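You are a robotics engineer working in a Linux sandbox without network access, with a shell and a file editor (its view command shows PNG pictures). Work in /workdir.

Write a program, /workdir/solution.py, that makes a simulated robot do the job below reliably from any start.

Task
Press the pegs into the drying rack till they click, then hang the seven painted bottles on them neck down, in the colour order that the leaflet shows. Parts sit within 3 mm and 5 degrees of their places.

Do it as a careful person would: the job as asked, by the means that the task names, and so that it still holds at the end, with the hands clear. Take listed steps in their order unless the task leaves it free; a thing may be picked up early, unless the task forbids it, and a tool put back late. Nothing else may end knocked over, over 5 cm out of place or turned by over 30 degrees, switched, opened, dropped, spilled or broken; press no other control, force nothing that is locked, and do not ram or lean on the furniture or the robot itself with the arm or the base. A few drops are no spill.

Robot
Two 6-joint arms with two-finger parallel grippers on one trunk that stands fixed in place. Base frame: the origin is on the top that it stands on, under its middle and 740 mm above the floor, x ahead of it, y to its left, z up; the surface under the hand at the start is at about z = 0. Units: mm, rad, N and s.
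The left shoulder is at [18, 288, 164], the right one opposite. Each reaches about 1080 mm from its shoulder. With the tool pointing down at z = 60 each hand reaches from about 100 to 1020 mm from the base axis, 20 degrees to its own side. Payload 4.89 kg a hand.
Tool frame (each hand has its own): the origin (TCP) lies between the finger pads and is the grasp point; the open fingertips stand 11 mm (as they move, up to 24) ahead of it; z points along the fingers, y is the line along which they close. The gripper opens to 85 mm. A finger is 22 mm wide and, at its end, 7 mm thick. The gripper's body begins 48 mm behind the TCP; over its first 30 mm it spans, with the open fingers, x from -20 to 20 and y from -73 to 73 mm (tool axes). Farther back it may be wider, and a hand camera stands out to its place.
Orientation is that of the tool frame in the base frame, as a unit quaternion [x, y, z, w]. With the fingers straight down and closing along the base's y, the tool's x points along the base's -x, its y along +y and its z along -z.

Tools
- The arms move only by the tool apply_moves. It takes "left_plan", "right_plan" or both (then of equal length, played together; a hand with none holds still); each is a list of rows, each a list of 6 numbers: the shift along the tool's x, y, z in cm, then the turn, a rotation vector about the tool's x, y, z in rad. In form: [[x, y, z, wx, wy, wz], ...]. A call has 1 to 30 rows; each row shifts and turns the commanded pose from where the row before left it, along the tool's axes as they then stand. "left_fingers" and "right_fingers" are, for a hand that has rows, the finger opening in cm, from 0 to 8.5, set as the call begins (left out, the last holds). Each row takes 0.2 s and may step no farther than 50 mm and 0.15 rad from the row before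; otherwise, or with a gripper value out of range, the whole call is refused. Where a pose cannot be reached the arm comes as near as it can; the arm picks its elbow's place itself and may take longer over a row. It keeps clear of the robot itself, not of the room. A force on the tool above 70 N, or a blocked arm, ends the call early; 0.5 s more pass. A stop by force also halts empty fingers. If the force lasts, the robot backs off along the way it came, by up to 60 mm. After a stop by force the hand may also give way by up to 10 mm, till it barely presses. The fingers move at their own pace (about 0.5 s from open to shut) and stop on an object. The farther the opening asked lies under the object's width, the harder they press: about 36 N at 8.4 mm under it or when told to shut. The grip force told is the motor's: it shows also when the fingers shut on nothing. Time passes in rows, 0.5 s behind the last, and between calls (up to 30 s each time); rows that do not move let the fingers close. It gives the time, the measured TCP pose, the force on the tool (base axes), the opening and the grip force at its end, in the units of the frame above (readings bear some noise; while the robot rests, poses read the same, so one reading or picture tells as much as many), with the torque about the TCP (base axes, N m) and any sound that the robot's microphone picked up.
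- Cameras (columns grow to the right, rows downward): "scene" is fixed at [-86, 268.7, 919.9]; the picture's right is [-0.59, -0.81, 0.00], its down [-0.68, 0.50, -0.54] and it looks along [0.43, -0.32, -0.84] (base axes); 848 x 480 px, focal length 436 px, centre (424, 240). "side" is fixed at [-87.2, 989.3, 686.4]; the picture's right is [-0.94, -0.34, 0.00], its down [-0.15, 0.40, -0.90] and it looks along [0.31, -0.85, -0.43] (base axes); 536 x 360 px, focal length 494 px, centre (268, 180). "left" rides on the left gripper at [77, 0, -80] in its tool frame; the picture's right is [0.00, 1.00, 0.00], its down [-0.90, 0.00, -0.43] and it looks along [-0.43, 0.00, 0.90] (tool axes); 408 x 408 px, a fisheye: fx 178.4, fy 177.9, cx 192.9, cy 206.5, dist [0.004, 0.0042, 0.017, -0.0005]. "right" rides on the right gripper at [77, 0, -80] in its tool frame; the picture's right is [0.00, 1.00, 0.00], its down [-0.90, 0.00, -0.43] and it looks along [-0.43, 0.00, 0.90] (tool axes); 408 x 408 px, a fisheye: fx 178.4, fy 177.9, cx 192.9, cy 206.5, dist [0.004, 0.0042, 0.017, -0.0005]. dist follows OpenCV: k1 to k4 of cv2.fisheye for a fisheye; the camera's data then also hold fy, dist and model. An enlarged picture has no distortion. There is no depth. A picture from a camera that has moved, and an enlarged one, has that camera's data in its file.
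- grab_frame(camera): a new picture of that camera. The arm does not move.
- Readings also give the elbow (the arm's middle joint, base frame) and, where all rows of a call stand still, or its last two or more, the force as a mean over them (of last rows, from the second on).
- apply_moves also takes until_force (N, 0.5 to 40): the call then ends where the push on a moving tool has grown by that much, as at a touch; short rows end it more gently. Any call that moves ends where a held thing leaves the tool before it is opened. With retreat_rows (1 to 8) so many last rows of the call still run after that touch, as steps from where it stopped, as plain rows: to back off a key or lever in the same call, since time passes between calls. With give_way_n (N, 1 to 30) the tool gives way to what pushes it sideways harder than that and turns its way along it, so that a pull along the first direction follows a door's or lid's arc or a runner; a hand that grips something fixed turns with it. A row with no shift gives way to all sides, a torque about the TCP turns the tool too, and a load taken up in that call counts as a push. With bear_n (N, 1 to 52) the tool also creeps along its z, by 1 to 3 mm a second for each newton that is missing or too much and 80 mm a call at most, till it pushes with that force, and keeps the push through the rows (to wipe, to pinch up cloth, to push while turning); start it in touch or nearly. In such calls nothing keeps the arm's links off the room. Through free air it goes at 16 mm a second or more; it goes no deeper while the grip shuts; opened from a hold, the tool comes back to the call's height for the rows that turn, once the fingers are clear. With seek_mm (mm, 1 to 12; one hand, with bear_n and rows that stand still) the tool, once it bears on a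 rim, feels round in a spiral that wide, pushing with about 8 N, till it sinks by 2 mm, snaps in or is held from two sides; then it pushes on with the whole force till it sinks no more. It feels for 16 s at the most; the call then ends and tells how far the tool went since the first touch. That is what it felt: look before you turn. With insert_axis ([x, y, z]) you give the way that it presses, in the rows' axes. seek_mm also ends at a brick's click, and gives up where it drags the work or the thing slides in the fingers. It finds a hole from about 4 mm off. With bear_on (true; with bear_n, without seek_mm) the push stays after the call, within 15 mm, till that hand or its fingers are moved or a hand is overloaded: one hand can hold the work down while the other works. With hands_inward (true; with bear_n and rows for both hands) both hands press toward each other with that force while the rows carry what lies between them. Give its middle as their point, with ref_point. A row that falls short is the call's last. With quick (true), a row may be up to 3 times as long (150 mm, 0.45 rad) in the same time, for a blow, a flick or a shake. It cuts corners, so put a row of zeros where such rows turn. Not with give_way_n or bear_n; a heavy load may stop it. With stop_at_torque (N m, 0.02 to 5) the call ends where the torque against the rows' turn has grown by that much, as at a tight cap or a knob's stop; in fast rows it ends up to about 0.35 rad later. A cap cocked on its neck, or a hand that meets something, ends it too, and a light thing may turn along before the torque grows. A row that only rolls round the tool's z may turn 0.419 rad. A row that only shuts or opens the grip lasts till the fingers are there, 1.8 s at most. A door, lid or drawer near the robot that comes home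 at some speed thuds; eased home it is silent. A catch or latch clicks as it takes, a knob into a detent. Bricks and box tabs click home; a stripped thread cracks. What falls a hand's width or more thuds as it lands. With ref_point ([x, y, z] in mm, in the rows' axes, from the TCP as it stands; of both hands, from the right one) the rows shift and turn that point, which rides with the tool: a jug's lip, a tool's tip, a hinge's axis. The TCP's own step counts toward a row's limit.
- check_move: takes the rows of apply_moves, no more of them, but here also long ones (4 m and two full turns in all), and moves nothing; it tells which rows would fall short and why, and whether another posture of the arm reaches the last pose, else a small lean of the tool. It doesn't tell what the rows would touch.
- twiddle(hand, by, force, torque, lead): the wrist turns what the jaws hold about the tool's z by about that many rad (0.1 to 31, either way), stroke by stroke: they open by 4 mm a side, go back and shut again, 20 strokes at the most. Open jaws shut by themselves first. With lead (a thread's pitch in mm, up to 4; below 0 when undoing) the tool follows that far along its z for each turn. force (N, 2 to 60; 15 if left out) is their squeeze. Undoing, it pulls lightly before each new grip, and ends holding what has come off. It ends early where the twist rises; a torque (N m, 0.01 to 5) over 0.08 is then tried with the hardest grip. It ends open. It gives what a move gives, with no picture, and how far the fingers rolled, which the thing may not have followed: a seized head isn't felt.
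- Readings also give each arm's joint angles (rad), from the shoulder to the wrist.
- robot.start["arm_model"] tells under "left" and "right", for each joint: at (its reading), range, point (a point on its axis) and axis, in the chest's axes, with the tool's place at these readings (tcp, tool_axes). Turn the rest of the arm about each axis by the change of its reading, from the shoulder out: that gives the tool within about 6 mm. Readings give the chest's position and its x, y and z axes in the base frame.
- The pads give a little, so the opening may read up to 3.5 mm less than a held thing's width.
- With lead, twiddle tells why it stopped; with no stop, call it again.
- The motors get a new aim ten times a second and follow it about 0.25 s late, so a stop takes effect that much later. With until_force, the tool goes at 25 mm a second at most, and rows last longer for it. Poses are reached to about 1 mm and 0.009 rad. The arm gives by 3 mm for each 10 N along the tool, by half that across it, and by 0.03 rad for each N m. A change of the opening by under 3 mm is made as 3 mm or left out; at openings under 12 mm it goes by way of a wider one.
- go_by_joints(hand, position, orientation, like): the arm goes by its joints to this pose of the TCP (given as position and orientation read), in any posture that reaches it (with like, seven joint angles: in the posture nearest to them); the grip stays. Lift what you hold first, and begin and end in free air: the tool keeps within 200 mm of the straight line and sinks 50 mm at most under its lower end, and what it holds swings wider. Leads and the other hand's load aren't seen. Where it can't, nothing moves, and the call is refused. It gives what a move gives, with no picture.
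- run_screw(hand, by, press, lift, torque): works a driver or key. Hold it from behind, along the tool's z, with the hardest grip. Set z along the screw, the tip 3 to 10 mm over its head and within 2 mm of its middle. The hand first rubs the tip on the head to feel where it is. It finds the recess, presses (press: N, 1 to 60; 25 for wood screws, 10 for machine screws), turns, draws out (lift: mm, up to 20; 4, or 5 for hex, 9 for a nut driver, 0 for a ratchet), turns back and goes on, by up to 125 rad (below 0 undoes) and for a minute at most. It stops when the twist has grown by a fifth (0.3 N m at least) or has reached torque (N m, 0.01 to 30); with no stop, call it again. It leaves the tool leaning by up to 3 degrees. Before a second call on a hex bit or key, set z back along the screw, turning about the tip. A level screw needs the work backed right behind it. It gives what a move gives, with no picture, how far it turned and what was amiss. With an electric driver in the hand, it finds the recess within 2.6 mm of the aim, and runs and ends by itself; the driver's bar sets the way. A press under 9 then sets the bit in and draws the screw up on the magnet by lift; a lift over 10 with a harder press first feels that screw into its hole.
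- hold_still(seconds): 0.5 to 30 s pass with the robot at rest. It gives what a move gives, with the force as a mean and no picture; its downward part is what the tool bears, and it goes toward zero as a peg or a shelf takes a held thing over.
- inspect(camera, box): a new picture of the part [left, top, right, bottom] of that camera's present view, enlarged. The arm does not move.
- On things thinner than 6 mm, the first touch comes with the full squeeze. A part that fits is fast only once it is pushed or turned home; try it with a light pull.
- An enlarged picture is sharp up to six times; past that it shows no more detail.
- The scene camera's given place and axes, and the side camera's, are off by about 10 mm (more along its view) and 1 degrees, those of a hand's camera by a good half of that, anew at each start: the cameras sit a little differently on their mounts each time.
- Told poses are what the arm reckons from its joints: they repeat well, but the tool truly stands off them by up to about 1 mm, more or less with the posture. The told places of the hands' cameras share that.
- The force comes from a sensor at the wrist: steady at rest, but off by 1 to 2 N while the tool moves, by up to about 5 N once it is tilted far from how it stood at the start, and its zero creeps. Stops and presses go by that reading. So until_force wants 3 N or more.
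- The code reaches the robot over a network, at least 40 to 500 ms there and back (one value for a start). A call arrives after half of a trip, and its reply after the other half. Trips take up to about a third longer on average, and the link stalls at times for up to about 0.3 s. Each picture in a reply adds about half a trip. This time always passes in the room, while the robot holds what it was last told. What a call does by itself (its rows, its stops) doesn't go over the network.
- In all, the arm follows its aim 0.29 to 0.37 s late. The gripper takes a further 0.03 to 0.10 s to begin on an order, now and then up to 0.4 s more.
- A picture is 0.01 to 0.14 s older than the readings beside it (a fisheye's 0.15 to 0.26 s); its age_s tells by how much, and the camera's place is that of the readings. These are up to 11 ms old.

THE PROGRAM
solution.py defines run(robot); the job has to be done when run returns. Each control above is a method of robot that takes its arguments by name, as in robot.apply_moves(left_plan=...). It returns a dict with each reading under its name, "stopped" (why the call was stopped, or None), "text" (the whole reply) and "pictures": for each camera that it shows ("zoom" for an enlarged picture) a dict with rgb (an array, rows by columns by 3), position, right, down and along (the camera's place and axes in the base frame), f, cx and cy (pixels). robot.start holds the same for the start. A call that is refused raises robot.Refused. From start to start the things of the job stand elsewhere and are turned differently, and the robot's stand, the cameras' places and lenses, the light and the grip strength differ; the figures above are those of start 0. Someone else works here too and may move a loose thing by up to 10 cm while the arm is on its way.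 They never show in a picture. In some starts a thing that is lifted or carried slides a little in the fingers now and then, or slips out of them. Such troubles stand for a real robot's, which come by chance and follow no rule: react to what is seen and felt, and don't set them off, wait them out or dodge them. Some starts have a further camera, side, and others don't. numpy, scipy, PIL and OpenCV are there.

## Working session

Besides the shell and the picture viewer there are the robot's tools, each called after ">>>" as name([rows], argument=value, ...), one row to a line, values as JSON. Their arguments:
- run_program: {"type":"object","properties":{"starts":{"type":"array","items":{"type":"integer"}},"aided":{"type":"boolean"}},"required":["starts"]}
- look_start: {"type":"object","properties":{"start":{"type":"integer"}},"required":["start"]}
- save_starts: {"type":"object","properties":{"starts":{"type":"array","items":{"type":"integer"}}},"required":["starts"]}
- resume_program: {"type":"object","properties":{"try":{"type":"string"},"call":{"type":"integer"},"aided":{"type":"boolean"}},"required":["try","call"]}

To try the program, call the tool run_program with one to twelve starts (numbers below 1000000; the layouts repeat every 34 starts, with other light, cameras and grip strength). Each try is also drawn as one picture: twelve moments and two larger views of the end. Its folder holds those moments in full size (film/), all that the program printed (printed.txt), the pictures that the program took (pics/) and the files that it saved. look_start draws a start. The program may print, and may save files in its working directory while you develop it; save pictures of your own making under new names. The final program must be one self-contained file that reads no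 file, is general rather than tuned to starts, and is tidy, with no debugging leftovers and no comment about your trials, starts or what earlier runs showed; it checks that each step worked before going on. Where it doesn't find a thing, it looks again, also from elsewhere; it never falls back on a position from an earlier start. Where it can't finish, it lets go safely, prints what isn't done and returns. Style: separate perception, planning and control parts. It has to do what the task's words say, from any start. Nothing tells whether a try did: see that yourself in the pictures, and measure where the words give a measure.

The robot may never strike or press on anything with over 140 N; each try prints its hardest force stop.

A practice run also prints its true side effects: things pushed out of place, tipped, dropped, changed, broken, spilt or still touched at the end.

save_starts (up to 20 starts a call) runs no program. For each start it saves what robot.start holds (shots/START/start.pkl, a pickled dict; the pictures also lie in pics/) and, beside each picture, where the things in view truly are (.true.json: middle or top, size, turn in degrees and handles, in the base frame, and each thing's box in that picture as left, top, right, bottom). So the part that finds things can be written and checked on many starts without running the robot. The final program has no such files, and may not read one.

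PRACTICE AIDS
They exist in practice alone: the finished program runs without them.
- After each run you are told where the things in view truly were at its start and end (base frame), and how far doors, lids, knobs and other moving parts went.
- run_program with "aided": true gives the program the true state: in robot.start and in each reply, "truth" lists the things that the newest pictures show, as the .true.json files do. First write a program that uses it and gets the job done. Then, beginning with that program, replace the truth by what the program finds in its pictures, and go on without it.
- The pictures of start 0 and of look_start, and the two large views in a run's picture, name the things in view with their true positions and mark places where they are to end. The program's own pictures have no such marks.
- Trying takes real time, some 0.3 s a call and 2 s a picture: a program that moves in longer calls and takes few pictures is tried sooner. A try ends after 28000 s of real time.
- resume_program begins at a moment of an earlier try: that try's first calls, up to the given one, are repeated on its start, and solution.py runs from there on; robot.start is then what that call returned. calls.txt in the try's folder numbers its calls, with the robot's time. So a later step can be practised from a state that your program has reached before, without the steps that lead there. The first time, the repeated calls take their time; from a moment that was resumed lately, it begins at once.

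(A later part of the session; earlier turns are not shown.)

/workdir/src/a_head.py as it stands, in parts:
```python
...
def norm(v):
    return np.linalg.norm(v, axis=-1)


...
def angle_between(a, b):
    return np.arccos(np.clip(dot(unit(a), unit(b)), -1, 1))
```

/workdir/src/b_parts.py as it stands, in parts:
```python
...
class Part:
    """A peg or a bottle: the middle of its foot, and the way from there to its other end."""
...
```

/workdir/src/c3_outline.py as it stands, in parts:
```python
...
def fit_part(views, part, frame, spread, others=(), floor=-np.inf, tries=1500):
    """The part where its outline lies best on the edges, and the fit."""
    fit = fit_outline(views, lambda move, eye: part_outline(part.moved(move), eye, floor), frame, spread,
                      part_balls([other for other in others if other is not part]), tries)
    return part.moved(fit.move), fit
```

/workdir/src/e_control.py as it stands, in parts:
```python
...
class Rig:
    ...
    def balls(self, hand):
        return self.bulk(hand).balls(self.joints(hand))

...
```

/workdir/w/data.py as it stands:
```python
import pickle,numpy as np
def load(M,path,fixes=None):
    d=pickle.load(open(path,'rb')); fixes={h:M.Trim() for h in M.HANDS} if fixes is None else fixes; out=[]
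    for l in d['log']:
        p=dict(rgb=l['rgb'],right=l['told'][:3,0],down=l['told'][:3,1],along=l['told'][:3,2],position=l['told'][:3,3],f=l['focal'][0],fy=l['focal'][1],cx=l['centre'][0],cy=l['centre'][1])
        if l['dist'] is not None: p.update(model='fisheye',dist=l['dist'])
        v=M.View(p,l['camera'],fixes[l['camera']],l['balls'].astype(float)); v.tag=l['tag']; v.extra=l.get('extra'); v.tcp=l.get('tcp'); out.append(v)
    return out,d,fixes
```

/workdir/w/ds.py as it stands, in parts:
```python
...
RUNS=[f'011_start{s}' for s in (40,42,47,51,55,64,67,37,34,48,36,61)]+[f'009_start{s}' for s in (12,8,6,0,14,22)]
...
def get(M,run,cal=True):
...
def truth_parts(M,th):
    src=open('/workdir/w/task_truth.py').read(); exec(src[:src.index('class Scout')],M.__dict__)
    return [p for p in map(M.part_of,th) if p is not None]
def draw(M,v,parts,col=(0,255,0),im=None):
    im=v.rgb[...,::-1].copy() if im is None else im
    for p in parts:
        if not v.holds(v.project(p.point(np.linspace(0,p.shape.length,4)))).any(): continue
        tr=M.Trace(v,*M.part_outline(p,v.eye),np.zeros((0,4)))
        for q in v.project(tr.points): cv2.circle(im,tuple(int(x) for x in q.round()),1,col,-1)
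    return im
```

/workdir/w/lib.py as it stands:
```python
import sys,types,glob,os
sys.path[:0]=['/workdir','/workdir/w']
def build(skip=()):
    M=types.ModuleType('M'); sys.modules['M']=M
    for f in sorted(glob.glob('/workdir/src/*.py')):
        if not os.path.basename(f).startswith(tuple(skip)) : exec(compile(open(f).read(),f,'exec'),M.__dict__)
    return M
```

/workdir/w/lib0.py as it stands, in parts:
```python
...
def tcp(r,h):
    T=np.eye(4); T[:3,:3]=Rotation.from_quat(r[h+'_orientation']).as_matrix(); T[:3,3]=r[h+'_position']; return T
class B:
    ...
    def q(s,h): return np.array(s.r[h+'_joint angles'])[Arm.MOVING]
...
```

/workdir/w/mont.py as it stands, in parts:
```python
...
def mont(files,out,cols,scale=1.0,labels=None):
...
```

View /workdir/w/a.png

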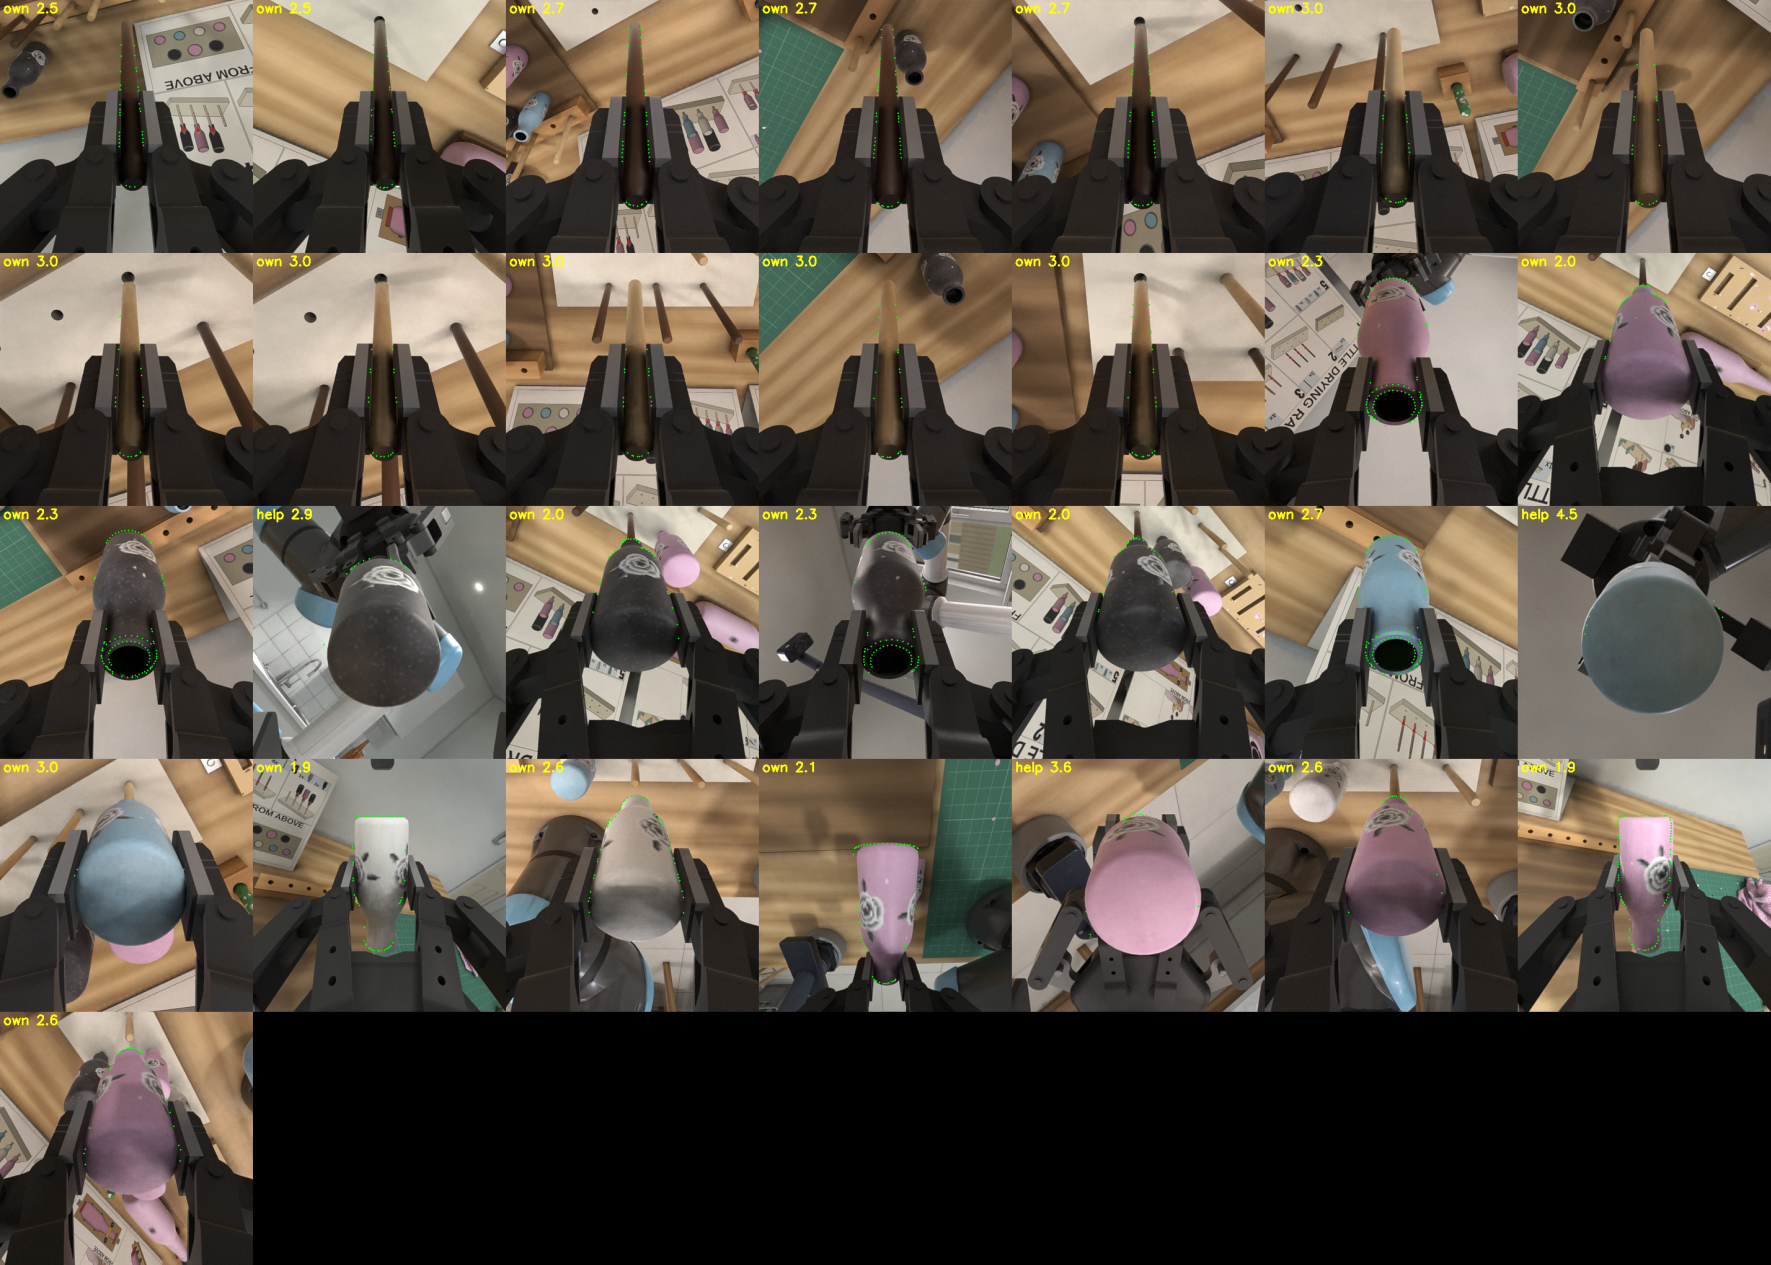

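```bash
cd /workdir/w; cat > p8.py <<'E'
from ds import *
import sys
M=build(); S={s.name:s for s in M.BOTTLES+M.PEGS}; R=[]; ims=[]
for run in RUNS[int(sys.argv[1]):int(sys.argv[2])]:
    V,d,fx=get(M,run)
    for i,v in enumerate(V):
        if v.tag!='load' or not isinstance(v.l.get('truth'),dict): continue
        W=[v] if v.camera==v.extra[3] else [V[i-1],v]
        p=M.Part(S[v.extra[0]],v.extra[1],v.extra[2]); tcp=W[0].tcp
        for w in W:
            off=w.balls[:,:3]-p.foot; w.balls=w.balls[M.norm(np.cross(off,p.axis))>0.05]
        t=v.l['truth']; q=truth_parts(M,[dict(t,tilt=t['tilt']+1e-3)])[0]
        y,ti=np.radians([t['yaw'],t['tilt']])
        if M.norm(q.middle-p.middle)>30: continue
        f,fit=M.fit_part(W,p,tcp,[3,0.6,4,0.012,0.06,0.012])
        e=(f.middle-q.middle)@tcp[:3,:3]; e0=(p.middle-q.middle)@tcp[:3,:3]
        tl=lambda a:np.degrees(M.angle_between(a.axis,M.Z))
        la=p.axis@tcp[:3,:3]
        kind=('peg' if p.shape in M.PEGS else 'bot', len(W), 'base' if la[2]>0.7 else 'top' if la[2]<-0.65 else 'side')
        R.append((kind,np.r_[e,tl(f)-t['tilt']],np.r_[e0,tl(p)-t['tilt']],fit.clarity,fit.seen,run,i,cv2.resize(draw(M,W[0],[f]),(408,408))))
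pickle.dump(R,open(f'/tmp/x/p8_{sys.argv[1]}.pkl','wb'))
E
cat > p8b.py <<'E'
from ds import *
R=pickle.load(open('/tmp/x/p8_0.pkl','rb'))+pickle.load(open('/tmp/x/p8_6.pkl','rb'))
for k in sorted({r[0] for r in R}):
    S=[r for r in R if r[0]==k]; E=np.array([r[1] for r in S]); E0=np.array([r[2] for r in S])
    print(k,len(S),'mean',E.mean(0),'sd',E.std(0),'max',np.abs(E).max(0),'| nominal sd',E0.std(0),'max',np.abs(E0).max(0),np.percentile([r[3] for r in S],[0,10,50]),np.percentile([r[4] for r in S],[0,50]))
bad=sorted(R,key=lambda r:-np.linalg.norm(r[1]))[:14]
for r in bad: print(r[0],r[1],r[2],round(r[3],2),r[5],r[6])
mont.mont([r[7] for r in bad],'a.png',7,0.62)
E
mkdir -p /tmp/x; python p8.py 0 6 & python p8.py 6 12; wait; python p8b.py
```

```text
('bot', 1, 'base') 160 mean [ 0.3  -0.06 -0.48 -0.2 ] sd [0.99 0.61 1.46 0.69] max [3.37 1.53 8.71 2.69] | nominal sd [0.85 0.41 0.93 0.75] max [3.35 1.02 3.2  5.77] [0.   0.   0.67] [0.   0.31]
('bot', 1, 'side') 15 mean [-0.11 -0.32 -1.01  0.9 ] sd [1.25 0.87 1.27 1.26] max [3.74 1.8  3.89 4.44] | nominal sd [0.93 0.4  0.92 1.64] max [2.18 0.99 2.95 5.66] [0.   0.08 0.74] [0.   0.53]
('bot', 1, 'top') 66 mean [-0.41  0.07 -0.14  0.47] sd [0.81 0.8  0.84 0.32] max [3.32 1.77 3.24 1.31] | nominal sd [0.53 0.42 0.79 0.32] max [1.52 1.08 4.66 1.64] [0.48 0.68 0.75] [0.28 0.51]
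('bot', 2, 'side') 17 mean [ 0.58  0.46 -1.27  1.16] sd [1.98 0.63 3.28 2.12] max [ 4.42  1.93 10.42  6.82] | nominal sd [1.46 0.4  1.15 1.25] max [5.49 0.88 2.69 3.43] [0.18 0.19 0.63] [0.22 0.88]
('bot', 2, 'top') 66 mean [-0.57 -0.01  0.67 -0.03] sd [0.95 0.92 1.11 0.56] max [2.66 2.34 2.84 2.5 ] | nominal sd [0.85 0.49 0.57 0.53] max [4.5  1.43 2.16 2.  ] [0.44 0.53 0.71] [0.26 0.68]
('peg', 1, 'top') 258 mean [ 0.1  -0.01 -0.41  0.31] sd [0.83 0.38 0.71 0.5 ] max [4.13 1.21 2.09 2.85] | nominal sd [0.54 0.36 0.61 0.21] max [1.66 1.02 2.   0.77] [0. 0. 0.] [0. 0.]
('bot', 2, 'side') [  4.42   0.79 -10.42   6.11] [ 0.4   0.6  -0.41  0.35] 0.2 011_start64 106
('bot', 2, 'side') [ 4.25  0.46 -9.64  6.82] [0.65 0.25 0.08 0.73] 0.19 011_start64 110
('bot', 1, 'base') [ 2.9  -0.41 -8.71 -0.83] [ 0.71  0.23 -0.9  -0.16] 0.7 011_start51 73
('bot', 1, 'side') [-1.42  1.69 -3.89  4.44] [-1.29  0.72 -2.95  5.66] 0.72 011_start47 99
('bot', 1, 'base') [ 3.2  -0.59 -4.05 -2.69] [-0.92  0.38 -1.19 -0.47] 0.67 011_start64 88
('bot', 1, 'base') [ 3.37  0.03 -3.8   0.36] [ 0.94 -0.03 -1.    0.49] 0.73 011_start55 90
('peg', 1, 'top') [ 4.13  0.26 -1.2   2.1 ] [ 0.59  0.06 -0.4   0.11] 0.71 011_start48 63
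('bot', 1, 'base') [ 1.77 -0.74 -3.04 -2.37] [ 0.38  0.09 -1.32 -0.33] 0.7 011_start51 108
('bot', 2, 'side') [3.96 0.1  0.52 1.44] [-0.29 -0.26 -0.13  0.86] 0.18 011_start64 108
('bot', 1, 'base') [ 1.81 -0.94 -3.65 -0.67] [ 0.62 -0.18 -0.8  -0.47] 0.72 011_start51 102
('bot', 1, 'base') [ 1.43 -0.84 -3.33 -1.86] [ 0.21  0.14 -1.59  0.77] 0.67 011_start51 109
('bot', 1, 'base') [ 1.29 -0.63 -3.64 -1.37] [-0.43  0.26 -0.99 -0.16] 0.77 011_start61 88
('peg', 1, 'top') [ 2.58 -0.18  1.27  2.85] [0.24 0.08 0.4  0.47] 0.57 011_start40 48
('bot', 1, 'side') [3.74 0.15 0.83 0.56] [ 0.22  0.    0.55 -0.95] 0.19 011_start64 104
```

View /workdir/w/a.png

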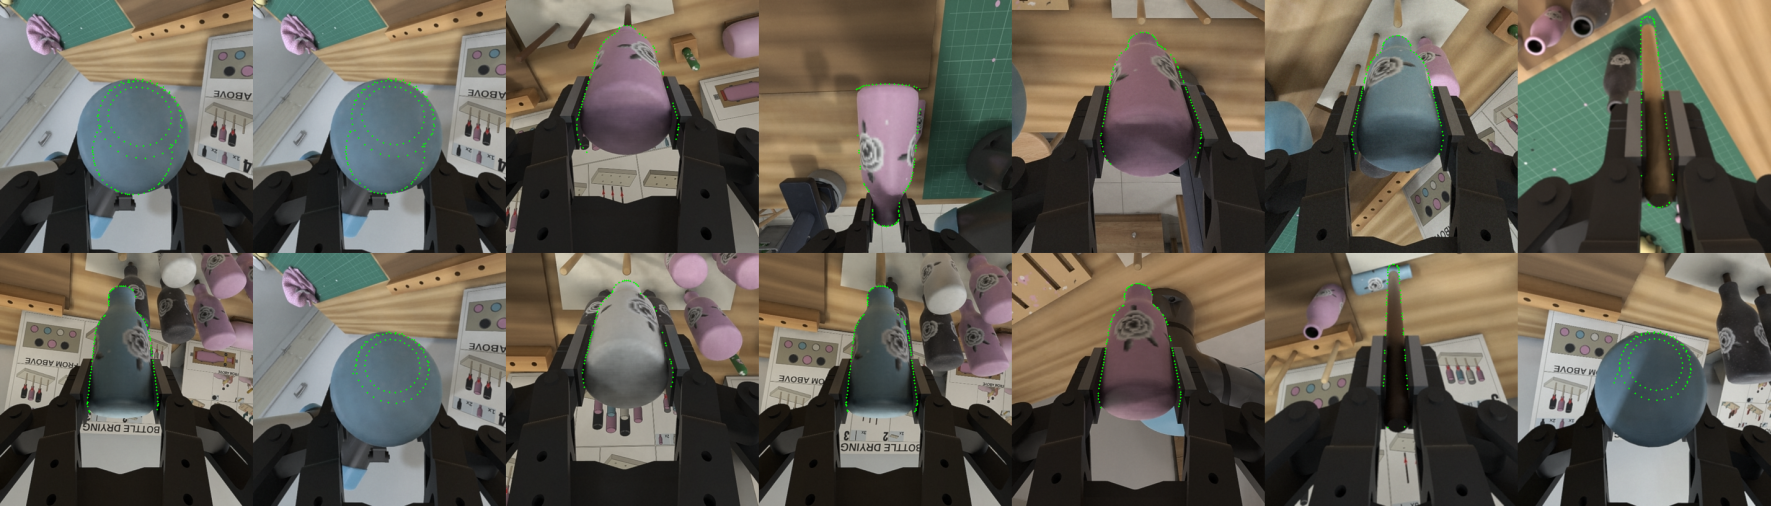

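```bash
cd /workdir/w; sed -i 's/w.balls=w.balls\[M.norm(np.cross(off,p.axis))>0.05\]/w.balls=w.balls[(M.norm(np.cross(off,p.axis))>2.5)|(w.balls[:,3]>26)]/; s/        if M.norm(q.middle-p.middle)>30: continue/        if M.norm(q.middle-p.middle)>30 or (run.endswith("64") and i>100): continue/' p8.py;  python p8.py 0 6 & python p8.py 6 12; wait; python p8b.py
```

```text
('bot', 1, 'base') 158 mean [-0.05 -0.02 -0.19 -0.22] sd [0.87 0.87 0.67 0.51] max [2.9  1.92 2.69 2.99] | nominal sd [0.86 0.41 0.93 0.76] max [3.35 1.02 3.2  5.77] [0.65 0.75 0.83] [0.86 0.99]
('bot', 1, 'side') 14 mean [-0.42 -0.38 -1.03  0.45] sd [1.21 0.95 0.88 0.44] max [2.98 1.87 2.72 1.11] | nominal sd [0.96 0.41 0.92 1.65] max [2.18 0.99 2.95 5.66] [0.7  0.71 0.78] [0.74 0.98]
('bot', 1, 'top') 66 mean [-0.24  0.05 -0.26  0.39] sd [0.71 0.78 0.79 0.27] max [2.05 1.68 2.45 0.9 ] | nominal sd [0.53 0.42 0.79 0.32] max [1.52 1.08 4.66 1.64] [0.68 0.73 0.78] [0.8 0.9]
('bot', 2, 'side') 14 mean [ 0.28  0.43 -0.01  0.33] sd [1.   0.53 0.82 0.78] max [2.31 1.49 1.17 2.35] | nominal sd [1.58 0.41 1.26 1.36] max [5.49 0.88 2.69 3.43] [0.47 0.56 0.68] [1.72 1.79]
('bot', 2, 'top') 66 mean [-0.17 -0.07 -0.05  0.04] sd [0.83 0.9  1.22 0.51] max [2.39 2.23 3.23 1.23] | nominal sd [0.85 0.49 0.57 0.53] max [4.5  1.43 2.16 2.  ] [0.48 0.61 0.7 ] [1.73 1.86]
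('peg', 1, 'top') 258 mean [-0.78 -0.04  0.62  0.77] sd [1.34 0.61 1.4  0.74] max [7.07 1.93 5.64 4.2 ] | nominal sd [0.54 0.36 0.61 0.21] max [1.66 1.02 2.   0.77] [0.42 0.64 0.76] [0.64 0.77]
('peg', 1, 'top') [-7.07 -0.49  0.1   4.2 ] [ 0.36 -0.15  0.    0.11] 0.69 011_start64 55
('peg', 1, 'top') [-5.91 -1.34  0.8   2.32] [-0.14 -0.42 -1.9   0.15] 0.81 011_start64 48
('peg', 1, 'top') [ 1.1  -0.26  5.64  1.41] [-0.28 -0.78 -0.4   0.23] 0.73 011_start36 65
('peg', 1, 'top') [-5.03  0.88 -0.65  2.36] [-0.06  0.22 -0.4  -0.59] 0.6 011_start34 60
('peg', 1, 'top') [-1.31 -0.35  5.26  1.1 ] [-0.57 -0.23 -0.1   0.26] 0.67 011_start55 56
('peg', 1, 'top') [-1.35 -1.4   4.72  0.62] [ 0.91 -0.04  0.1  -0.59] 0.61 011_start61 57
('peg', 1, 'top') [-1.68 -1.49  3.97  2.12] [-0.55 -0.39 -0.6   0.11] 0.42 011_start61 64
('peg', 1, 'top') [-0.48  0.1   4.73  0.89] [-0.79  0.15 -0.6   0.32] 0.69 011_start55 53
('peg', 1, 'top') [-4.33  0.54 -0.19  2.09] [-0.45 -0.05 -0.5   0.23] 0.64 011_start34 39
('peg', 1, 'top') [-0.79 -0.    4.66  0.37] [-1.03 -0.01 -0.2  -0.49] 0.68 011_start55 52
('peg', 1, 'top') [-4.17 -0.37  0.85  1.9 ] [ 0.   0.  -0.8  0. ] 0.72 011_start40 39
('peg', 1, 'top') [-3.62 -1.38 -2.39  0.06] [0.59 0.01 0.   0.26] 0.68 011_start64 57
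('peg', 1, 'top') [ 0.08 -0.08  4.35  1.14] [1.07 0.22 0.2  0.16] 0.65 011_start67 64
('peg', 1, 'top') [-1.32 -0.26  4.15  0.5 ] [-0.31 -0.31 -0.1   0.11] 0.69 011_start64 45
```

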